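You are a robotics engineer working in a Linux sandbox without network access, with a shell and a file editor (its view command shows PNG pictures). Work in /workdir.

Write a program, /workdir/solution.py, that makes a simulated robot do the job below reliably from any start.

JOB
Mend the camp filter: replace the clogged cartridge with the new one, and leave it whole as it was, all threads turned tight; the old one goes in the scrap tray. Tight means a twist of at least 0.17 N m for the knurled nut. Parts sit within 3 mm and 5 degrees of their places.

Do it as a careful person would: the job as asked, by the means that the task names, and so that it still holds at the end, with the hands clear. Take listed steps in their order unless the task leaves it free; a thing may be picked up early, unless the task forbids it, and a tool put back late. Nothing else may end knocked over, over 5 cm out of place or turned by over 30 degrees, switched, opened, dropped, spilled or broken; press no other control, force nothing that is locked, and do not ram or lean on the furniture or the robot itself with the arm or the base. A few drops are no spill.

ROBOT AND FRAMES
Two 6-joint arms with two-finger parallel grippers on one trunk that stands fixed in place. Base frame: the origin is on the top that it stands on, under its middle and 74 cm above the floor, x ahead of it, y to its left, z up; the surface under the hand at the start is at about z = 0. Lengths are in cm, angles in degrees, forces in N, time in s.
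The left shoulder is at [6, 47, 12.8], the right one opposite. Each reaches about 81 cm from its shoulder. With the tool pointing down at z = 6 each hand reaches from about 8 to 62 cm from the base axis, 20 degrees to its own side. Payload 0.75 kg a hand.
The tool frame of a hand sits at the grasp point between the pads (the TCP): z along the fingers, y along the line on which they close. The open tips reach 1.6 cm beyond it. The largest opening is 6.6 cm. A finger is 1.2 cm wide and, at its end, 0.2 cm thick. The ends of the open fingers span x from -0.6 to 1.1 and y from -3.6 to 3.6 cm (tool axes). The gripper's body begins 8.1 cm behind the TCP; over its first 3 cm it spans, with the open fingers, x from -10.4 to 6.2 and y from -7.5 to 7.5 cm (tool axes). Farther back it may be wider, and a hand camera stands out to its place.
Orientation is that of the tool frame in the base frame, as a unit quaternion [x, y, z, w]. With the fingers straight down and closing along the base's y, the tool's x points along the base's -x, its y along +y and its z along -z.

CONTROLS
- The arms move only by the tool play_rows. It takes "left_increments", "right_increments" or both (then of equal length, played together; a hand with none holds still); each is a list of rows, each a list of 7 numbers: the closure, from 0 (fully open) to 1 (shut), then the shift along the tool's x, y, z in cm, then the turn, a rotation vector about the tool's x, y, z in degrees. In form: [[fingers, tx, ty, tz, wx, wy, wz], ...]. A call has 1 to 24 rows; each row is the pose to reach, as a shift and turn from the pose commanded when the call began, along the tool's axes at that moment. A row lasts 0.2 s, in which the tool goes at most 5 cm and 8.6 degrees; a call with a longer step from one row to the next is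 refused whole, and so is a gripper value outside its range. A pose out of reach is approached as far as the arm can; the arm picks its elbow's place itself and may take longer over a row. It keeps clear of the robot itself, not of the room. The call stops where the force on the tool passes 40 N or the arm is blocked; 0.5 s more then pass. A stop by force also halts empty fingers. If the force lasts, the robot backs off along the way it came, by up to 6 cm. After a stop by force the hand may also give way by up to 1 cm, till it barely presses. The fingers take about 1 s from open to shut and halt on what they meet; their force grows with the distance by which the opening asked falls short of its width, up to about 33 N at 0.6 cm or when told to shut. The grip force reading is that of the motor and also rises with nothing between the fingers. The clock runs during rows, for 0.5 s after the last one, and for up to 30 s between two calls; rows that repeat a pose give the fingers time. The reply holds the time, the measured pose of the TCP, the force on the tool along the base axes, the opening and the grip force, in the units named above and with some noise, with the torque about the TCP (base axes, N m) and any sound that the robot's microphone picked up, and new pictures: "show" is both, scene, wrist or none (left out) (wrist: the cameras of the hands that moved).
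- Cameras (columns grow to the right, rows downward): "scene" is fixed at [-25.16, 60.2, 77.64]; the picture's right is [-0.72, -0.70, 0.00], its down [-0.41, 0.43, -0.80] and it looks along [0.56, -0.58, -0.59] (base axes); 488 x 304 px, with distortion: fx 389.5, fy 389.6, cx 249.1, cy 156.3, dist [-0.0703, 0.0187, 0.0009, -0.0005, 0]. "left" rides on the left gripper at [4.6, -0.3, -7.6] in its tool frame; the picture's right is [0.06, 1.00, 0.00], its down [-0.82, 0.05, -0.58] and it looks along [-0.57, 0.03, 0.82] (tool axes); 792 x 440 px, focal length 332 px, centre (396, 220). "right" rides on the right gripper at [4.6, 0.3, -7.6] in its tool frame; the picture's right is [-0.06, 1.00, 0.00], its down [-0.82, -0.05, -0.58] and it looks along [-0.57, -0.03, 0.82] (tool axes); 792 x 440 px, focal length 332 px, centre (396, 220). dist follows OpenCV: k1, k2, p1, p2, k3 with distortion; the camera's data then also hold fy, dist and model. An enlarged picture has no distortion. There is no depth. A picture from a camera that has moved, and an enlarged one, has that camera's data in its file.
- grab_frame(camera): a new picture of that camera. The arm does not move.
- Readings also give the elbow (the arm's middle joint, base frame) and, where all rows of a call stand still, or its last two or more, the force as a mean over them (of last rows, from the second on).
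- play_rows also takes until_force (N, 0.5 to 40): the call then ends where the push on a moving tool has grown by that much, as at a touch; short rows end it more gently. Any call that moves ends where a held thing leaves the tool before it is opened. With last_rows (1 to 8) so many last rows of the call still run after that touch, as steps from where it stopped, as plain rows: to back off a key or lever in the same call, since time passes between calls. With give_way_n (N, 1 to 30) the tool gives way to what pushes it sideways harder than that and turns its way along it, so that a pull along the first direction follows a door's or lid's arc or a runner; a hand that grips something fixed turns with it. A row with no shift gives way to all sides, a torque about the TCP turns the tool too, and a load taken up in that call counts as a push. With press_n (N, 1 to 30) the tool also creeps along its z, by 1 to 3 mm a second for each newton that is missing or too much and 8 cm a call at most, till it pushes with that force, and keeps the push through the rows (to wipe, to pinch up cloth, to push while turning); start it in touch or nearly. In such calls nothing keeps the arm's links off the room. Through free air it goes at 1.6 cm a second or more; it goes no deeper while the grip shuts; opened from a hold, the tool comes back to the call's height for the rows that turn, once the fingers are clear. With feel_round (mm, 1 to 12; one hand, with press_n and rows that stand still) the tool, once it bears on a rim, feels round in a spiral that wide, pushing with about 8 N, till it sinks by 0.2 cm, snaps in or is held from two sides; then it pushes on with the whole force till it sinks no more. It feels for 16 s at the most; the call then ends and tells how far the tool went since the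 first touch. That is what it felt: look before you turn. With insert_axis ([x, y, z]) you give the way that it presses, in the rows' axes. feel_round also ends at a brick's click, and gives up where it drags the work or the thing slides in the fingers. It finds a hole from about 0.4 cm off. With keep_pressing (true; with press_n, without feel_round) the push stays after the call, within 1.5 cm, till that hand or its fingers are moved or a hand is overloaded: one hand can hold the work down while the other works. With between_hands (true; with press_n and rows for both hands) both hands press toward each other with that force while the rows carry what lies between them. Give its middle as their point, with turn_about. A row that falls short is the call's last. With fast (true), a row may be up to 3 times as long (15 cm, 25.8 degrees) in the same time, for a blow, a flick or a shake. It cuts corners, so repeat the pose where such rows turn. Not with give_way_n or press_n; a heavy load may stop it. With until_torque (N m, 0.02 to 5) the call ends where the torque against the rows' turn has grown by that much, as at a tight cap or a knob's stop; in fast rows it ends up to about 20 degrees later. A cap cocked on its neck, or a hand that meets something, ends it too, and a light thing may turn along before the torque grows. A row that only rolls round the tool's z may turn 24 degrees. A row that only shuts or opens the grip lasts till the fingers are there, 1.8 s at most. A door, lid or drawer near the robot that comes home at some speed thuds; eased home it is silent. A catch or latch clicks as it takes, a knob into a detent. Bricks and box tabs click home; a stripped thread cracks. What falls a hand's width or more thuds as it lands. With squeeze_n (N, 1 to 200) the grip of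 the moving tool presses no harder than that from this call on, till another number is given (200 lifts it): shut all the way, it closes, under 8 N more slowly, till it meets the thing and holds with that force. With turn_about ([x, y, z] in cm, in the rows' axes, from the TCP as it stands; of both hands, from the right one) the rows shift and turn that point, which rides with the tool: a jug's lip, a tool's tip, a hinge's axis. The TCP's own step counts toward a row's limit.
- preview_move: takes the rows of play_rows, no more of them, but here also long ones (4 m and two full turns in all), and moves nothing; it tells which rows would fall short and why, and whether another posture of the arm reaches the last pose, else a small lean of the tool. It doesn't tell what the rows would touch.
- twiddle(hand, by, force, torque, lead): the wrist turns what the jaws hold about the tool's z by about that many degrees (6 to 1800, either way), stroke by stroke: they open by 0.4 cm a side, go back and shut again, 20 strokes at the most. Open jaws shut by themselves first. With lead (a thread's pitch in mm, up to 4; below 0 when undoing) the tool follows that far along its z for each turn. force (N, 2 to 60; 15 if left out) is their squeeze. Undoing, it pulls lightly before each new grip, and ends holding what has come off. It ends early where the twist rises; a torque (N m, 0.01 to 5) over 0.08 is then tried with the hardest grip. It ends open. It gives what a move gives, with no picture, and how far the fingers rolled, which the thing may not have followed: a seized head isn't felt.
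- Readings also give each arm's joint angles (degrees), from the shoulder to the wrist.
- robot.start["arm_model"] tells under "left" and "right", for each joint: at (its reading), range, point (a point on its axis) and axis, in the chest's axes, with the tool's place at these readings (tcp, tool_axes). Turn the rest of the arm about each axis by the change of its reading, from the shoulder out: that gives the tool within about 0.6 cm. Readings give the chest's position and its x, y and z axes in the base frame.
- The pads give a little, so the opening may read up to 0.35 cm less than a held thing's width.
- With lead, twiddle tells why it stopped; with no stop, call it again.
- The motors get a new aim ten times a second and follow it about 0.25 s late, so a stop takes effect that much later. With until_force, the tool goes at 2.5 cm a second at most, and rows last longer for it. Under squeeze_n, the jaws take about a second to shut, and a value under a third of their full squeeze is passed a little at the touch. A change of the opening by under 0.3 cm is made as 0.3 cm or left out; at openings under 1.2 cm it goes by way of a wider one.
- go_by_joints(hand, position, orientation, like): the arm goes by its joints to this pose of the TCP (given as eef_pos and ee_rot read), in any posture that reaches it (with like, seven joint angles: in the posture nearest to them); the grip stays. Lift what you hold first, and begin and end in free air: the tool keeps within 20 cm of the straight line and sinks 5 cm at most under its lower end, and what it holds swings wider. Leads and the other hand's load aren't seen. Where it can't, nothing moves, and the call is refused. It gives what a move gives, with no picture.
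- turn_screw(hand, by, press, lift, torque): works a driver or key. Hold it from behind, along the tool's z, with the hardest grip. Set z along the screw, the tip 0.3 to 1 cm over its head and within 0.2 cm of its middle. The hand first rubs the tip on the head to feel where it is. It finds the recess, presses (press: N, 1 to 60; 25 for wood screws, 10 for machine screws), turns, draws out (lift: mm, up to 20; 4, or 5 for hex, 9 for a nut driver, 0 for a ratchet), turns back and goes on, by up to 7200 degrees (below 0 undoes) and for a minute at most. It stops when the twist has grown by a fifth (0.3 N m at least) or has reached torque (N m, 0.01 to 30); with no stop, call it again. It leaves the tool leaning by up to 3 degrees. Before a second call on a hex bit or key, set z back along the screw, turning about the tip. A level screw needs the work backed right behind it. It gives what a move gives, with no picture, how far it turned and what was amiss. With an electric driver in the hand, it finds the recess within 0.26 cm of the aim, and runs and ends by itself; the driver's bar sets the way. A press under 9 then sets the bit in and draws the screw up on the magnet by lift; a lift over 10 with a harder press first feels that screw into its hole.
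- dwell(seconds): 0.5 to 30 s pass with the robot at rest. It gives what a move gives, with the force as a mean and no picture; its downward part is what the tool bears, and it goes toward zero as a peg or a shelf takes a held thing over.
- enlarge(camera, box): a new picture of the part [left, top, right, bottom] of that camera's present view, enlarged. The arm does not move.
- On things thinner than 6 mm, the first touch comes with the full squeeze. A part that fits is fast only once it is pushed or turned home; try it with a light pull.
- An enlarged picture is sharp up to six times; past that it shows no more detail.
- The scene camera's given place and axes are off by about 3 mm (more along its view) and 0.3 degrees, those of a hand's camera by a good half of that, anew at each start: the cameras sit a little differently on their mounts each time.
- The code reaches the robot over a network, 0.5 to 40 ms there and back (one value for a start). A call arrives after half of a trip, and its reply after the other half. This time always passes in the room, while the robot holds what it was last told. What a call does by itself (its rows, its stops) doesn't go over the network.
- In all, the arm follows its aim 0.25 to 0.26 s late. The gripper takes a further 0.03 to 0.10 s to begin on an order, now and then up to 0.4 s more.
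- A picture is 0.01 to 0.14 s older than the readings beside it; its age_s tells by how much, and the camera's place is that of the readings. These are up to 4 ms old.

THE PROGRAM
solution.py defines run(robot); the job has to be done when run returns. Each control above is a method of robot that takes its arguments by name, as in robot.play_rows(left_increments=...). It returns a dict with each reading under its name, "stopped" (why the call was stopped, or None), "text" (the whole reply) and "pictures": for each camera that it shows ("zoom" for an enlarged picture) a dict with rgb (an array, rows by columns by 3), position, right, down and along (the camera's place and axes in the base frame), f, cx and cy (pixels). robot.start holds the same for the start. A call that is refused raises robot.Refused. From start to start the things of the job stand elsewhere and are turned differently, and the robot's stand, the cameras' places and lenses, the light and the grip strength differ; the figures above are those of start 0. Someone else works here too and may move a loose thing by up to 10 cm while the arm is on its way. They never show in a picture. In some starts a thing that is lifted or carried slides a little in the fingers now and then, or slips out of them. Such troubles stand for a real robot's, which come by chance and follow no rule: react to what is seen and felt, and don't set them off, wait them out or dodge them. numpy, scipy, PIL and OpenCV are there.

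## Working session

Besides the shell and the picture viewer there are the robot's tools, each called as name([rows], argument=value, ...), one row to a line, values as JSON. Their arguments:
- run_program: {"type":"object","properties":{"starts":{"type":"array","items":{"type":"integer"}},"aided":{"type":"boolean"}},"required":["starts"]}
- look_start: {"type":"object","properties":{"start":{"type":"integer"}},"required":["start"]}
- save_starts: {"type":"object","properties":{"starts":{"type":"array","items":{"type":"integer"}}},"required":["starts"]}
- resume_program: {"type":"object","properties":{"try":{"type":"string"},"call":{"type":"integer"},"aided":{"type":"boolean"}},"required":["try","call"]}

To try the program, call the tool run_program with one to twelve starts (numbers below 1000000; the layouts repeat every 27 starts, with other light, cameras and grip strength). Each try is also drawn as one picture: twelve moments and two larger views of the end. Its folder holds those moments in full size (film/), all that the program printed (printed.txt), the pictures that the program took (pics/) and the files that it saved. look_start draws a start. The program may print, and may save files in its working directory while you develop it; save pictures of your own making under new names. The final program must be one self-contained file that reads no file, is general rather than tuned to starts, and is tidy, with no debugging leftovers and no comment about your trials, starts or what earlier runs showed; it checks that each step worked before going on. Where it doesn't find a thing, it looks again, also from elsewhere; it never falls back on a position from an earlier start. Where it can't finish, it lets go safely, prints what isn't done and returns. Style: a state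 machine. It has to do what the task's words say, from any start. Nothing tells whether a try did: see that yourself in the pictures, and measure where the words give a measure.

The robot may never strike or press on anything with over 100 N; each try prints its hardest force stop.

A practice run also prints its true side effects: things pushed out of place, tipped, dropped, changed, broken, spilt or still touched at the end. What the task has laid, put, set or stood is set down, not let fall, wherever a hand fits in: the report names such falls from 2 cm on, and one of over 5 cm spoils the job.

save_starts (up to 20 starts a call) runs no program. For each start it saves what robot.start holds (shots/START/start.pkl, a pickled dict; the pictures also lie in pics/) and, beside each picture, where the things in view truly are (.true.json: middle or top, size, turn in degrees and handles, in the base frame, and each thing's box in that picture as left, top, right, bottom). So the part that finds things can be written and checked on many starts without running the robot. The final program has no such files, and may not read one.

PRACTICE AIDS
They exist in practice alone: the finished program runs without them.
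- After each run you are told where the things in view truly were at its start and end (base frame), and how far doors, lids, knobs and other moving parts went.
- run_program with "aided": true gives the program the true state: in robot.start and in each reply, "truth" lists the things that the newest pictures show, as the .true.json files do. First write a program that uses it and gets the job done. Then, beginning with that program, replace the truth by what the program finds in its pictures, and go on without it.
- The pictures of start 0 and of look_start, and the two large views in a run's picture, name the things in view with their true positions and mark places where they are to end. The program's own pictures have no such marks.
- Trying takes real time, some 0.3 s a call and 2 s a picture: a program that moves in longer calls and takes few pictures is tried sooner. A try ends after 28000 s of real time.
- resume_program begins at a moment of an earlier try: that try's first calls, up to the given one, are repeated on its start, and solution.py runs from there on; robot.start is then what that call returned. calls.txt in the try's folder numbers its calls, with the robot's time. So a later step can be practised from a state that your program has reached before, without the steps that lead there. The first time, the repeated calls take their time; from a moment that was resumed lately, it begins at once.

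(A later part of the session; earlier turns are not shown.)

```bash
cd /workdir && cat src/c_arm.py src/d_room.py
```

```text
# ---------------------------------------------------------------- what the readings are off by, and where the filter is

class Belief:
    """A Kalman filter that every picture of the fingers or of the filter refines.

    For each arm it holds six joint offsets, the camera's shift and turn on its mount, and the play of the last joint;
    last come the filter's x, y and yaw.
    """

    def __init__(self):
        arm = [1.5, 1, 1.5, 3, 3, 3, 0.25, 0.25, 0.25, 0.2, 0.2, 0.2, 1]
        self.state = np.zeros(29)
        self.doubt = np.diag(np.square(arm + arm + [0, 0, 0]))

    def filter(self, state=None):
        x, y, yaw = (self.state if state is None else state)[26:]
        return upright([x, y, 0], yaw)

    def loosen(self, first, spread):
        k = first + np.arange(len(spread))
        self.doubt[k, k] += np.square(spread)

    def forget(self, k, spread):
        self.state[k] = self.doubt[k] = self.doubt[:, k] = 0
        self.loosen(k, [spread])

    def filter_moved(self, shift, spin, to=None):
        self.loosen(26, [shift, shift, spin])
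        if to is not None:
            self.state[26:] = *to.p[:2], to.yaw

    def learn(self, view, edges, seems, blockers=(), search=0, upper=()):
        """Fit the edges of a known thing, with those high up on it; seems(state) is where it would seem to be.

        Tells whether that worked; None if too little of the thing is in sight to say.
        """
        expected = seems(self.state)
        H = np.array([expected.to(seems(self.state + 0.01 * e)) / 0.01 for e in np.eye(29)]).T
        spread = H @ self.doubt @ H.T + np.diag([0.01] * 3 + [0.03] * 3) ** 2
        sight = locate(view, edges, expected, spread, blockers, search, reaches=(10, 6, 4, 2.5, 2))
        if upper:
            start = best_lean(view, upper, sight.pose, blockers, 6 if search > 30 else 2)
            sight = locate(view, edges + upper, expected, spread, blockers, start=start)
        change = expected.to(sight.pose)
        if not sight.sure or sight.share < 0.55 or change @ np.linalg.solve(spread, change) > 40:
            return False if sight.expected > 70 else None
        gain = self.doubt @ H.T @ np.linalg.inv(spread)
        remaining = np.linalg.inv(np.linalg.inv(spread) + sight.information)
        self.state = self.state + gain @ change
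        self.doubt = self.doubt - gain @ (spread - remaining) @ gain.T
        return True


# ---------------------------------------------------------------- one arm

SAFE_LEVEL = 21.0
SHAKE = (0.9, -0.7, 0.55, -0.4, 0.25, -0.12, 0)


class Arm:
    """An arm with its hand and camera. q holds the joint readings; poses are true ones."""

    def __init__(self, robot, name, belief):
        self.robot, self.name, self.belief = robot, name, belief
        start = robot.start
        self.first = 0 if name == "right" else 13
        self.signs = np.array([1, 1, 1, 1, 1, 1] if name == "right" else [-1, 1, 1, -1, 1, -1])
        self.shoulder = np.add(start["chest position"], start["arm_model"][name]["point"][1])
        self.read(start)
        reading = forward(self.q)[0].shifted(self.shoulder)
        self.mount = reading.inverse() @ View(start["pictures"][name]).camera
        self.command = self.q - self.lag(self.q, 0)
        self.closure, self.gain, self.last_fix = 0.0, 1.0, self.q

    # readings and poses

    def read(self, reply):
        q = np.delete(reply[self.name + "_joint angles"], 2) * self.signs
        rotation = Rotation.from_quat(reply[self.name + "_ee_rot"]).as_matrix()
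        self.q = self.refined(q, Pose(reply[self.name + "_eef_pos"], rotation))
        self.width = reply[self.name + "_width"]
        self.twist = float(np.dot(reply[self.name + "_wrist_torque"], -rotation[:, 2]))
        return reply

    def refined(self, q, reading):
        """Joint angles near q that agree with a read tool pose, which has finer steps than they."""
        pose, J = forward(q)
        weights = np.array([1 / 0.015] * 3 + [1 / 0.07] * 3)
        J, miss = J.T * weights, pose.shifted(self.shoulder).to(reading) * weights
        return q + np.linalg.solve(J @ J.T + np.eye(6) / 0.05 ** 2, J @ miss)

    def errors(self, state=None):
        return (self.belief.state if state is None else state)[self.first:self.first + 13]

    def offsets(self, state=None):
        errors = self.errors(state)
        return errors[:6] + np.eye(6)[5] * errors[12]

    def lens(self, state=None):
        return self.mount.nudged(self.errors(state)[6:12])

    def pose(self, q=None, state=None):
        return forward((self.q if q is None else q) + self.offsets(state))[0].shifted(self.shoulder)

    def camera(self, q=None, state=None):
        return self.pose(q, state) @ self.lens(state)

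    def joints(self, pose):
        """The readings at which the tool truly has this pose; None if it is out of reach."""
        q = inverse(pose.shifted(-self.shoulder))
        if q is None:
            return None
        q = q - self.offsets()
        return q if np.all((q > JOINT_LOW) & (q < JOINT_HIGH)) else None

    def reach(self, pose):
        """The readings for this pose, with the hand leaning outwards as far as it must to get there."""
        sideways = towards(self.bearing(pose.p) + 90)
        for lean in np.arange(0, 50, 0.5):
            q = self.joints(Pose(pose.p, turn(-lean * sideways) @ pose.R))
            if q is not None:
                return q
        raise Trouble(f"the {self.name} arm cannot reach {np.round(pose.p)}")

    def bearing(self, point):
        return heading(point - self.shoulder)

    def distance(self, point):
        return span(point - self.shoulder)

    def out(self, bearing, distance, z, lean=0.0):
        return Pose(flat(self.shoulder) + distance * towards(bearing) + z * UP, pointing_down(bearing, lean))

    # pictures

    def look(self):
        view = View(self.robot.grab_frame(camera=self.name)["pictures"][self.name], self.gain)
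        self.q = view.q = self.refined(self.q, view.camera @ self.mount.inverse())
        self.belief.forget(self.first + 12, 1)
        view.camera = self.camera()
        view.hidden = view.cover([self.pose()(cloud) for cloud in finger_clouds(self.width)])
        return view

    def learn_from_fingers(self, view):
        camera, hidden, view.hidden = self.camera(), view.hidden, 0 * view.hidden
        self.belief.learn(view, finger_edges(self.width), lambda state: camera @ self.lens(state).inverse(), search=24)
        view.camera, view.hidden = self.camera(), hidden

    def learn_from_filter(self, view, upper, blockers, search):
        moved = min(np.abs(self.q - self.last_fix)[:5].max() / 30, 1) + 0.05
        self.belief.loosen(self.first, [0.08 * np.sqrt(moved)] * 6)
        self.last_fix = self.q
        worked = self.belief.learn(
            view, BASE.edges, lambda state: view.camera @ self.camera(state=state).inverse() @ self.belief.filter(state),
            blockers, search, upper)
        view.camera = self.camera()
        return worked

    # motion

    @staticmethod
    def lag(q, way):
        """How far the joints rest off their command, by gravity and by friction against the way they went."""
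        pose = forward(q)[0]
        out = span(pose.p - HAND * pose.axis)
        sag = np.array([0, 0.028 * out + 0.1, 0.33, 0, 0.05, 0])
        return sag - way * np.array([0.15, 0.3 + 0.019 * out, 0.42, 0.22, 0.25, 0.2])

    def send(self, steps, command, **options):
        """One call of rows. Tells why it was stopped, if it was."""
        rows = [[float(v) for v in (self.closure, *step)] for step in steps]
        stopped = self.read(self.robot.play_rows(**{self.name + "_increments": rows}, **options))["stopped"]
        self.command = self.q.copy() if stopped else command
        return stopped

    def play(self, commands, **options):
        """Send joint commands as rows, in as many calls as they need."""
        path = [self.command]
        for command in commands:
            step = forward(path[-1])[0].to(forward(command)[0])
            parts = int(max(np.linalg.norm(step[:3]) / 4.6, np.linalg.norm(step[3:]) / 8.2)) + 1
            path += list(np.linspace(path[-1], command, parts + 1)[1:])
        for first in range(1, len(path), 24):
            origin, batch = forward(self.command)[0].inverse(), path[first:first + 24]
            steps = [Pose().to(origin @ forward(command)[0]) for command in batch]
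            stopped = self.send(steps, batch[-1], **options)
            if stopped:
                raise Trouble(f"the {self.name} arm was stopped: {stopped}")

    def follow(self, path):
        """Pass through these joint readings, leading each joint by its friction."""
        path = np.array([self.q] + list(path))
        ways = np.clip(np.diff(path, axis=0) / 0.03, -1, 1)
        self.play([q - self.lag(q, way) for q, way in zip(path[1:], ways)])

    @staticmethod
    def shares(count):
        """Even steps from 0 to 1, the last one short."""
        count = int(count) + 2
        return np.r_[np.arange(1, count) / (count - 0.7), 1]

    def move(self, goal, speed=2.5):
        """Go straight to a pose, at so many cm a row."""
        start = self.pose()
        step = start.to(goal)
        rows = max(np.linalg.norm(step[:3]) / speed, np.linalg.norm(step[3:]) / 6)
        self.follow([self.reach(start.nudged(step * share)) for share in self.shares(rows)])

    def sweep(self, goal):
        """Swing to a pose joint by joint, never lower than the two ends."""
        start, end = self.pose(), self.reach(goal)
        path = []
        for share in self.shares(max(np.linalg.norm(goal.p - start.p) / 3.2, np.abs(end - self.q).max() / 7)):
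            pose = self.pose(self.q + share * (end - self.q))
            path.append(self.reach(pose.raised(start.p[2] + share * (goal.p[2] - start.p[2]) - pose.p[2])))
        self.follow(path)

    def rise(self, hang=FINGERTIP):
        """Go straight up till what hangs so far under the TCP is above the filter."""
        pose = self.pose()
        if pose.p[2] < SAFE_LEVEL + hang - 0.4:
            self.move(pose.raised(SAFE_LEVEL + hang - pose.p[2]))

    def travel(self, goal, hang=FINGERTIP):
        """Go up, across and down to a pose."""
        over = goal.raised(max(SAFE_LEVEL + hang - goal.p[2], 0))
        self.rise(hang)
        self.sweep(over)
        if over.p[2] > goal.p[2]:
            self.move(goal)

    def rest(self, hang=FINGERTIP):
        home = self.out(0, 24, 32)
        if np.linalg.norm(home.p - self.pose().p) > 2:
            self.travel(home, hang)

    def trim(self, goal, point, after, within):
        """Bring a point of the tool over its goal with the light wrist joints, shaking off their friction."""
        for _ in range(5):
            q = self.q + after
            pose, J = forward(q + self.offsets())
            miss = np.r_[(goal(point) - self.pose(q)(point))[:2], self.pose(q).to(goal)[5]]
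            if span(miss) < within and abs(miss[2]) < 0.7:
                break
            shift = J[:3, 3:] + np.radians(np.cross(J[3:, 3:].T, pose.R @ point)).T
            wrist = self.q[3:] + np.clip(np.linalg.solve(np.vstack([shift[:2], J[5, 3:]]), miss), -2, 2)
            at_rest = self.q - self.lag(self.q, 0)
            self.play([np.r_[at_rest[:3], wrist + shake] for shake in SHAKE])

    def settle(self, goal, point=np.zeros(3), after=np.zeros(6), within=0.1):
        """Bring a point of the tool to its place in a pose close by. after: a change of the joints still to come."""
        def miss():
            return self.pose(self.q + after).to(goal)

        for _ in range(2):
            if span(miss()) > 0.3 or np.linalg.norm(miss()[3:]) > 1:
                self.follow([self.reach(goal) - after])
        lead = 0.0
        for _ in range(4):
            if abs(miss()[2]) < 0.13:
                break
            depth = lead - miss()[2]
            lead = np.clip(depth - self.nod(depth), -0.3, 0.3)
        self.trim(goal, point, after, within)

    def dip(self, depth):
        """The turn of the shoulder joint that lowers the tool so far."""
        return np.array([0, np.degrees(depth / self.distance(self.pose().p)), 0, 0, 0, 0])

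    def nod(self, depth):
        """Lower or raise the tool by the shoulder joint alone; tells how far it really went."""
        height, dip = self.pose().p[2], self.dip(depth)
        self.follow([self.q + dip * share for share in self.shares(abs(depth) / 0.25)])
        return height - self.pose().p[2]

    def sinks(self, depth):
        """Lower the tool so far in light steps; tells whether nothing stopped it on the way."""
        level = self.pose().p[2] - depth
        while self.pose().p[2] > level:
            if self.nod(0.45) < 0.13:
                self.relax()
                return False
        return True

    def relax(self):
        self.follow([self.q])

    def roll(self, by, speed=22, **options):
        """Turn the hand about its own axis. Tells why it was stopped, if it was."""
        count = int(abs(by) / speed) + 1
        steps = [[0, 0, 0, 0, 0, by * (k + 1) / count] for k in range(count)]
        return self.send(steps, self.command + [0, 0, 0, 0, 0, by], **options)

    def open(self, opening=FULL_OPENING):
        self.closure = float(np.clip(1 - opening / FULL_OPENING, 0, 1))
        self.play([self.command])

    def shut(self, squeeze):
        self.closure = 1.0
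        self.play([self.command], squeeze_n=squeeze)

    def take_command(self):
        """Make the command a known one, in free air."""
        command = self.q - self.lag(self.q, 0)
        pose = forward(command)[0].shifted(self.shoulder)
        self.read(self.robot.go_by_joints(hand=self.name, position=pose.p.tolist(),
                                          orientation=Rotation.from_matrix(pose.R).as_quat().tolist()))
        self.command = command


# ---------------------------------------------------------------- free space over the table

CELLS = np.stack(np.meshgrid(np.arange(-10.0, 75), np.arange(-75.0, 75), [0.0], indexing="ij"), -1)[:, :, 0]
TALL = 26.9
TRUNK = circle(6.5, TALL)


def footprint(cloud, margin=0):
    mask = np.zeros(CELLS.shape[:2], np.uint8)
    hull = cv2.convexHull(np.round((cloud - CELLS[0, 0])[:, 1::-1]).astype(np.int32))
    cv2.fillConvexPoly(mask, hull, 1)
    return cv2.dilate(mask, np.ones((2 * margin + 1,) * 2, np.uint8)) > 0


def chart(views, known):
    """Heights over the table, apart from the known things: 0 where it was seen bare, tall where something hid it."""
    bare = hidden = np.zeros(CELLS.shape[:2], bool)
    for view in views:
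        pixels = view.project(CELLS)
        shown = view.shows(pixels, view.cover(known, 6)) & (view.depth(CELLS) > 5)
        shown &= np.linalg.norm(CELLS - view.camera.p, axis=-1) < 2 * view.camera.p[2]
        table = is_table(np.mean([view.colours(pixels + shift) for shift in 1.5 * circle(1, 0, 6)[:, :2]], 0))
        bare, hidden = bare | (shown & table), hidden | (shown & ~table)
    near_known = np.any([footprint(cloud, 3) for cloud in known], 0)
    block = np.ones((3, 3), np.uint8)
    bare = cv2.morphologyEx((bare | near_known).astype(np.uint8), cv2.MORPH_OPEN, block)
    bare = cv2.morphologyEx(bare, cv2.MORPH_CLOSE, block) > 0
    return np.where(bare, 0, np.where(hidden, TALL, 0.5))


class Room:
    """Tells how far points are, sideways, from anything that stands as high as they."""

    def __init__(self, heights, things):
        for cloud in things + [TRUNK]:
            heights = np.maximum(heights, footprint(cloud) * min(cloud[:, 2].max(), TALL))
        self.gaps = np.array([cv2.distanceTransform((heights <= z).astype(np.uint8), cv2.DIST_L2, 5) for z in range(28)])

    def gap(self, points):
        index = np.round(np.atleast_2d(points) - CELLS[0, 0] - 1.5 * UP).astype(int)
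        x, y, z = np.clip(index, 0, [CELLS.shape[0] - 1, CELLS.shape[1] - 1, 27]).T
        return min(float(self.gaps[z, x, y].min()), 50) - 0.5

    def approach(self, arm, kind, point, yaws=None, leans=None):
        """The best way to hold a thing that stands at a point: (free space round the hand, yaw, lean)."""
        bearing, cloud = arm.bearing(point), hand_cloud(kind.opening)
        best, best_score = (-np.inf, bearing, kind.lean), -np.inf
        for lean in leans or [kind.lean]:
            for yaw in yaws or bearing + np.array([0, 20, -20, 40, -40, 65, -65, 90, -90]):
                hand = upright(point, yaw) @ kind.grasp(lean)
                if arm.joints(hand.raised(3)) is not None and arm.joints(hand) is not None:
                    gap = min(self.gap(hand(cloud)), 3.5)
                    score = gap - 0.01 * abs(wrap(yaw - bearing)) - 0.02 * lean
                    if score > best_score:
                        best, best_score = (gap, yaw, lean), score
                    if gap == 3.5:
                        break
        return best
```

```bash
cd /workdir && cat src/e_work.py
```

```text
# ---------------------------------------------------------------- seeing and handling the things

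FILTER, TABLE = "filter", "table"
STANDING = np.array([0.8, 0.8, 0.15, 0.05, 0.05, 6])
NUDGES = np.vstack([np.zeros(3), circle(0.19, 0, 4)[[3, 1, 0, 2]], circle(0.32, 0, 8)[1::2]])
STROKE, PITCH, THREAD = 300, 0.1, 0.6
SNUG, TIGHT = 0.13, 0.33


class Part:
    """A thing of the job. It is on the filter, on the table or in an arm's hand, and has its local pose there.

    seat: its place on the filter; gates: how high over that it meets what it has to go over;
    hover: how far over a gate it is still free.
    """

    def __init__(self, name, kind, seat=(0, 0, 0), gates=(), hover=0.35, on=FILTER):
        self.name, self.kind, self.seat, self.gates, self.hover = name, kind, np.array(seat, float), gates, hover
        self.on, self.local = on, Pose(seat) if on == FILTER else None


class Bench:
    """The two arms, the things, and what can be done with them."""

    def __init__(self, robot):
        self.belief = Belief()
        self.arm, self.helper = Arm(robot, "right", self.belief), Arm(robot, "left", self.belief)
        self.old = Part("clogged cartridge", CARTRIDGE, (0, 0, 3.8), [1.4])
        self.new = Part("new cartridge", CARTRIDGE, (0, 0, 3.8), [1.4], on=TABLE)
        self.tray = Part("scrap tray", TRAY, on=TABLE)
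        self.yoke = Part("yoke", YOKE, (0, 0, 17), [1.0], hover=1.05)
        self.stack = [Part("seal ring", RING, (0, 0, 10.8), [1.6]), Part("carbon block", TOPPED_BLOCK, (0, 0, 11.6), [0.8]),
                      Part("dome", DOME, (0, 0, 3), [12, 0.8]), self.yoke]
        self.nuts = [Part("near nut", NUT, (-ROD_OFFSET, 0, 18), [0.75]), Part("far nut", NUT, (ROD_OFFSET, 0, 18), [0.75])]
        self.parts = [self.tray, self.old, self.new] + self.stack + self.nuts
        self.heights = np.zeros(CELLS.shape[:2])

    # where things are

    def frame(self, on):
        return self.belief.filter() if on == FILTER else Pose() if on == TABLE else on.pose()

    def pose(self, part):
        return self.frame(part.on) @ part.local

    def note(self, part, on, pose):
        part.on, part.local = on, self.frame(on).inverse() @ pose

    def cloud(self, part):
        return self.pose(part)(part.kind.body)

    def others(self, *but):
        return [part for part in self.parts if part not in but and part.local is not None]

    def held(self, arm):
        return next((part for part in self.parts if part.on is arm), None)

    def hang(self, arm):
        """How far the hand and its load reach under the TCP."""
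        part = self.held(arm)
        return max(arm.pose().p[2] - self.cloud(part)[:, 2].min(), FINGERTIP) if part else FINGERTIP

    def clouds(self, *but):
        """All that stands on the table."""
        loose = [self.cloud(part) for part in self.others(*but) if part.on == TABLE]
        return loose + [self.belief.filter()(cloud) for cloud in (BASE.body, FRAME)]

    def room(self, *but, extra=()):
        return Room(self.heights, self.clouds(*but) + list(extra))

    # looking

    def in_front(self, view, part):
        def depth(thing):
            return view.depth(self.pose(thing)(thing.kind.patch[1] * UP))
        return [self.cloud(other) for other in self.others(part) if depth(other) < depth(part) - 0.5]

    def sees_filter(self, arm, view, search=14):
        nuts = [nut for nut in self.nuts if nut.on == FILTER]
        upper = ROD_EDGES + [edge.shifted(nut.local.p) for nut in nuts for edge in NUT.edges]
        blockers = [self.cloud(part) for part in self.others(self.tray)]
        return arm.learn_from_filter(view, upper, blockers, search)

    def look_at_filter(self, arm):
        view = arm.look()
        if self.sees_filter(arm, view) is False:
            self.belief.filter_moved(1.5, 6)
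            if not self.sees_filter(arm, view, search=60):
                raise Trouble("the filter is not where it was")
        return view

    def sight(self, view, part, spread, search=16, shift=0):
        spread = np.multiply(spread, [1, 1, 1, 1, 1, 0.01 if part.kind.is_round else 1])
        rims = [self.belief.filter()(rim) for rim in BASE_RIMS if part.kind.patch[0] is is_blue]
        blockers = self.in_front(view, part) + rims
        return locate(view, part.kind.edges, self.pose(part).shifted(shift), spread, blockers, search)

    def sees(self, view, part, spread=STANDING, share=0.0):
        """Refine a thing's pose from a picture, if it is there."""
        sight = self.sight(view, part, spread)
        seen = sight.sure and sight.share > share
        if seen:
            self.note(part, part.on, sight.pose)
        return seen

    def spot(self, views, part):
        """Search these pictures for a thing that stands somewhere on the table."""
        kind, sights = part.kind, []
        colour, z, area = kind.patch
        for view in views:
            blockers = self.clouds(part) if colour is is_red else self.clouds(part, self.tray)
            for guess, size, _ in view.patches(colour, z, blockers):
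                if 0.45 * area < size < 2.2 * area:
                    spread = [1, 1, 0.15, 0.05, 0.05, 0.05 if kind.is_round else 8]
                    sights.append(locate(view, kind.edges, guess, spread, search=14))
        sights = [sight for sight in sights if sight.sure and sight.share > 0.6]
        if sights:
            self.note(part, TABLE, max(sights, key=lambda sight: sight.share * sight.matched ** 0.25).pose)
        return bool(sights)

    def lookouts(self, arm, aside=0.0):
        """Poses from which the arm sees all its side of the table."""
        inward = -np.sign(arm.shoulder[1])
        return [arm.out(inward * (bearing - aside), 23 + 0.2 * lean + 0.3 * aside, 30, lean)
                for bearing, lean in ((0, -8), (0, 20), (35, 20), (35, -8), (68, -8), (68, 24))]

    def close_lookouts(self, arm, point):
        for aside, back in ((0, 5), (0, 15), (15, 10), (-15, 10)):
            near = np.clip(arm.distance(point) - back, 22, 46)
            yield arm.out(arm.bearing(point) + aside, near, 24, np.clip(2 * (arm.distance(point) - back - near), -10, 30))

    def find(self, arm, part):
        """Look for a thing on the table, from one place after the other."""
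        known = part.local is not None
        close = list(self.close_lookouts(arm, self.pose(part).p)) if known else []
        for lookout in close + self.lookouts(arm, 17):
            arm.travel(lookout, self.hang(arm))
            view = arm.look()
            if known and self.sees(view, part, share=0.65) or self.spot([view], part):
                return
        raise Trouble(f"the {part.name} is nowhere to be seen")

    def inspect(self, arm, part, view):
        """Measure how a part lies in the fingers, where it may have slid."""
        before = part.local
        sight = self.sight(view, part, [0.4, 0.4, 0.4, 3, 3, 3])
        if sight.share < 0.8:
            slides = circle(1, 0, 8)[:, [0, 2, 1]] @ arm.pose().R.T
            other = max((self.sight(view, part, [0.6, 0.6, 0.6, 6, 6, 4], 24, slide) for slide in slides),
                        key=lambda each: each.matched * each.share)
            if other.matched * other.share > 1.3 * sight.matched * sight.share:
                sight = other
        if not sight.sure:
            raise Trouble(f"the {part.name} is not seen in the hand")
        self.note(part, arm, sight.pose)
        if angle_between(before.axis, part.local.axis) < part.kind.blur:
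            part.local.R = swing(part.local.axis, before.axis) @ part.local.R
            self.sees(view, part, [0.4, 0.4, 0.4, 0.03, 0.03, 3])

    # taking and putting

    def work_yaw(self, part):
        """The hand's yaw on the filter: along the yoke for that, else such that it stays clear of the rods."""
        pose = self.belief.filter()
        aside = 35 * np.sign(wrap(self.arm.bearing(pose.p) - pose.yaw))
        return pose.yaw + aside * part.kind.is_round

    def close_on(self, arm, part, yaw, lean=None):
        """Come down on a part, looking on the way, and shut the fingers on it."""
        kind = part.kind

        def grasp():
            pose = self.pose(part)
            return upright(pose.p, yaw if kind.is_round else yaw + wrap(pose.yaw - yaw, 180)) @ kind.grasp(lean)

        arm.open(kind.opening)
        arm.travel(grasp().raised(kind.clear + 0.5))
        for first in (True, False):
            view = self.look_at_filter(arm) if part.on == FILTER else arm.look()
            if not self.sees(view, part):
                raise Trouble(f"the {part.name} is not under the hand")
            if first and kind.opening < kind.width + 1:
                arm.settle(grasp().raised(kind.clear), FINGERTIP * UP)
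            arm.move(grasp(), speed=0.6)
        arm.settle(grasp(), within=0.06 if kind is NUT else 0.15)
        arm.shut(kind.squeeze)
        if not -0.5 < arm.width - kind.width < 0.25:
            raise Trouble(f"the fingers did not close well on the {part.name}")
        return grasp() @ kind.grasp(lean).inverse()

    def take(self, arm, part, leans=None):
        """Pick a part up from the filter or the table."""
        if part.on == FILTER:
            yaw, lean, guided = self.work_yaw(part), None, part.gates[0] + part.hover + 0.2
        else:
            self.find(arm, part)
            pose, guided = self.pose(part), 1.0
            yaws = None if part.kind.is_round else [pose.yaw, pose.yaw + 180]
            gap, yaw, lean = self.room(part).approach(arm, part.kind, pose.p, yaws, leans)
            if gap < 0:
                raise Trouble(f"there is no room for the hand at the {part.name}")
        was_on_filter = part.on == FILTER
        self.note(part, arm, self.close_on(arm, part, yaw, lean))
        arm.move(arm.pose().raised(guided), speed=0.3 + 0.05 * guided)
        if was_on_filter:
            self.belief.filter_moved(0.05, 0.2)
        self.inspect(arm, part, arm.look())
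        arm.rise(self.hang(arm))

    def touch_down(self, arm):
        """Lower the hand till its load bears on something."""
        if arm.sinks(2.5):
            raise Trouble("nothing was felt under the load")

    def let_go(self, arm, part, on):
        pose = self.pose(part)
        arm.open(part.kind.opening)
        self.note(part, on, upright(pose.p, pose.yaw))
        arm.move(arm.pose().raised(part.kind.clear + 0.3), speed=0.6)

    def set_down(self, arm, part, point, yaw):
        """Stand a held part on the table or in the tray, and see that it stays there."""
        def goal():
            return upright(point, yaw) @ part.local.inverse()

        arm.travel(goal().raised(3.5), self.hang(arm))
        self.inspect(arm, part, arm.look())
        arm.move(goal().raised(0.3), speed=0.8)
        self.touch_down(arm)
        self.let_go(arm, part, TABLE)
        part.local.p[2] = point[2]
        if not self.sees(arm.look(), part):
            raise Trouble(f"the {part.name} did not stay where it was put")

    def free_spot(self, arm, part, extra=()):
        """A place to put a part down, roomy and not far from the filter: (point, yaw)."""
        room, kind, middle = self.room(part, extra=extra), part.kind, self.belief.filter().p
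        spots = [flat(arm.out(bearing, distance, 0).p) for bearing in range(-80, 81, 4) for distance in range(26, 45, 2)]

        def merit(point):
            outline = upright(point, arm.bearing(point))(kind.body) * [1, 1, 0]
            return min(room.gap(outline), 7 + 0.4 * kind.height) - 0.06 * span(point - middle)

        for point in sorted(spots, key=merit, reverse=True)[:60]:
            yaws = None if kind.is_round else [arm.bearing(point)]
            gap, yaw, _ = room.approach(arm, kind, point, yaws)
            if gap > 2.5 and room.gap(np.linspace(point, middle, 12) + 23 * UP) > 5:
                return point, yaw
        raise Trouble(f"there is no room to put the {part.name} down")

    def park(self, arm, part, extra=()):
        self.set_down(arm, part, *self.free_spot(arm, part, extra))

    def seat(self, part, yaw):
        """Where a part is to sit; the small ones go on the spigot of the one below, wherever that has settled."""
        point = part.seat.copy()
        if part in self.stack[:-2]:
            below = self.stack[1] if part.kind is STRAINER else self.new
            point[:2] = np.clip(below.local.p[:2], -0.15, 0.15)
        return upright(self.belief.filter()(point), yaw if part.kind.is_round else self.belief.filter().yaw)

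    def line_up(self, part, yaw, gate, nudge):
        """Hold a part just over what it has to go on to, so that a dip of the arm takes it there."""
        arm = self.arm

        def goal():
            return self.seat(part, yaw).shifted(gate * UP + nudge) @ part.local.inverse()

        arm.move(goal().raised(part.hover + 0.3), speed=1)
        self.inspect(arm, part, self.look_at_filter(arm))
        arm.follow([arm.reach(goal()) - arm.dip(part.hover)])
        arm.settle(goal(), part.local.p, arm.dip(part.hover), within=0.07)
        if part.kind in (NUT, YOKE):
            self.inspect(arm, part, self.look_at_filter(arm))
            arm.trim(goal(), part.local.p, arm.dip(part.hover), within=0.07)

    def hold_over(self, part, yaw):
        arm = self.arm
        arm.rise(self.hang(arm))
        self.inspect(arm, part, arm.look())
        arm.travel(self.seat(part, yaw).raised(part.gates[0] + part.hover + 1.6) @ part.local.inverse(), self.hang(arm))
        self.inspect(arm, part, self.look_at_filter(arm))

    def fit(self, part):
        """Put a held part in its place on the filter."""
        arm, yaw = self.arm, self.work_yaw(part)
        self.hold_over(part, yaw)
        for gate in part.gates:
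            for nudge in NUDGES:
                self.line_up(part, yaw, gate, nudge)
                if arm.sinks(self.pose(part).p[2] - part.seat[2] - gate + 0.4):
                    break
                arm.nod(-part.hover - 0.3)
                self.belief.filter_moved(0.05, 0.2)
            else:
                raise Trouble(f"the {part.name} would not go on")
        left = self.pose(part).p[2] - part.seat[2]
        if left > 0.4:
            arm.move(arm.pose().raised(0.2 - left), speed=0.4)
        self.touch_down(arm)
        self.belief.filter_moved(0.05, 0.2)
        self.inspect(arm, part, self.look_at_filter(arm))
        if not self.sits(part):
            raise Trouble(f"the {part.name} did not go all the way down")
        self.let_go(arm, part, FILTER)
        if not self.sees(self.look_at_filter(arm), part) or not self.sits(part):
            raise Trouble(f"the {part.name} does not sit right")

    def sits(self, part):
        pose = self.belief.filter().inverse() @ self.pose(part)
        return span(pose.p - part.seat) < 0.45 and abs(pose.p[2] - part.seat[2]) < 0.5

    # the nuts

    def nut_grasp(self, nut, roll):
        point = self.pose(nut).p
        return upright(point, self.arm.bearing(point) - roll) @ NUT.grasp()

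    def come_to_nut(self, nut):
        arm = self.arm
        arm.open(NUT.opening)
        arm.travel(self.nut_grasp(nut, 0).raised(2.2))
        self.look_at_filter(arm)
        arm.move(self.nut_grasp(nut, 0), speed=0.6)

    def find_roll_axis(self):
        """Pictures at several rolls of the hand show where the camera sits beside the axis."""
        arm = self.arm
        self.belief.loosen(arm.first + 6, [0.06, 0.06])
        for roll in (0, -STROKE / 2, -STROKE / 5, STROKE / 5):
            arm.roll(roll - arm.q[5])
            self.look_at_filter(arm)

    def grip_nut(self, nut, roll, squeeze=NUT.squeeze):
        """Roll the open hand, centre it on the nut and shut it."""
        arm = self.arm
        arm.roll(roll - arm.q[5])
        self.look_at_filter(arm)
        arm.settle(self.nut_grasp(nut, roll))
        arm.shut(squeeze)
        if not -0.5 < arm.width - NUT.width < 0.25:
            raise Trouble(f"the fingers did not close well on the {nut.name}")

    @staticmethod
    def slack(nut):
        """By how many degrees a nut can be turned on before it is down on a level yoke."""
        return (nut.local.p[2] - nut.seat[2]) / PITCH * 360

    def turn_nut(self, nut, by, **options):
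        before = self.arm.q[5]
        stopped = self.arm.roll(by, **options)
        if nut.on == FILTER:
            height = nut.local.p[2] - PITCH * (self.arm.q[5] - before) / 360
            nut.local.p[2] = nut.seat[2] + np.clip(height - nut.seat[2], -PITCH, THREAD)
        if stopped:
            raise Trouble(f"turning the {nut.name} was stopped: {stopped}")

    def release_nut(self):
        self.arm.relax()
        self.arm.open(NUT.opening)
        self.belief.filter_moved(0.08, 0.4)

    def comes_off(self):
        """A light pull on the nut in the fingers."""
        return self.arm.nod(-0.5) < -0.22

    def unscrew(self, nut):
        """Turn a nut off its rod; the hand is round it."""
        arm = self.arm
        for _ in range(14):
            at_end = nut.local.p[2] > nut.seat[2] + THREAD - PITCH / 3
            self.grip_nut(nut, STROKE / 2)
            self.turn_nut(nut, -STROKE)
            if at_end and self.comes_off():
                nut.on, nut.local = arm, NUT.grasp().inverse()
                arm.move(arm.pose().raised(1), speed=0.4)
                arm.rise(self.hang(arm))
                self.belief.filter_moved(0.08, 0.4)
                return self.inspect(arm, nut, arm.look())
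            self.release_nut()
        raise Trouble(f"the {nut.name} does not come off")

    def start_nut(self, nut):
        """Set a held nut on its rod and turn it till the thread holds."""
        arm, trial = self.arm, 70
        yaw = arm.bearing(self.seat(nut, 0).p) + STROKE / 2
        self.hold_over(nut, yaw)
        for nudge in NUDGES:
            self.line_up(nut, yaw, nut.gates[0], nudge)
            off = NUT.grasp() @ nut.local
            if span(off.p) > 0.35 or abs(off.p[2]) > 0.6 or off.tilt > NUT.blur + 2:
                raise Trouble(f"the {nut.name} sits askew in the fingers")
            depth = self.pose(nut).p[2] - nut.seat[2] - THREAD + 0.3
            if arm.nod(depth) > depth - 0.12:
                arm.nod(0.3)
            self.turn_nut(nut, trial, speed=8)
            self.belief.filter_moved(0.08, 0.4)
            arm.relax()
            if not self.comes_off():
                nut.on, nut.local = FILTER, Pose(nut.seat + (THREAD - PITCH * trial / 360) * UP)
                arm.relax()
                self.turn_nut(nut, STROKE - trial)
                return self.release_nut()
            arm.nod(-0.6)
            arm.roll(-trial)
        raise Trouble(f"the {nut.name} does not take the thread")

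    def free_turn(self, nut):
        """How far a nut can surely be turned on before the yoke, which rocks on the dome, bears on both."""
        return min(self.slack(nut), sum(self.slack(each) for each in self.nuts) - 200)

    def run_down(self, nut):
        while self.free_turn(nut) > STROKE / 3:
            self.grip_nut(nut, -STROKE / 2)
            self.turn_nut(nut, min(self.free_turn(nut), STROKE))
            self.release_nut()

    def tighten(self, nut):
        """Turn a nut on in small steps till the wrist feels that it is tight."""
        arm, strained = self.arm, 0
        for _ in range(6):
            self.grip_nut(nut, -STROKE / 2, squeeze=200)
            while arm.q[5] < STROKE / 2 - 10 and strained < 120:
                gently = arm.twist >= SNUG or arm.q[5] < 12 - STROKE / 2
                self.turn_nut(nut, 5 if gently else 20)
                strained = strained + 5 if arm.twist >= SNUG else 0
                if arm.twist >= TIGHT:
                    return self.release_nut()
            self.release_nut()
        raise Trouble(f"the {nut.name} does not get tight")
```

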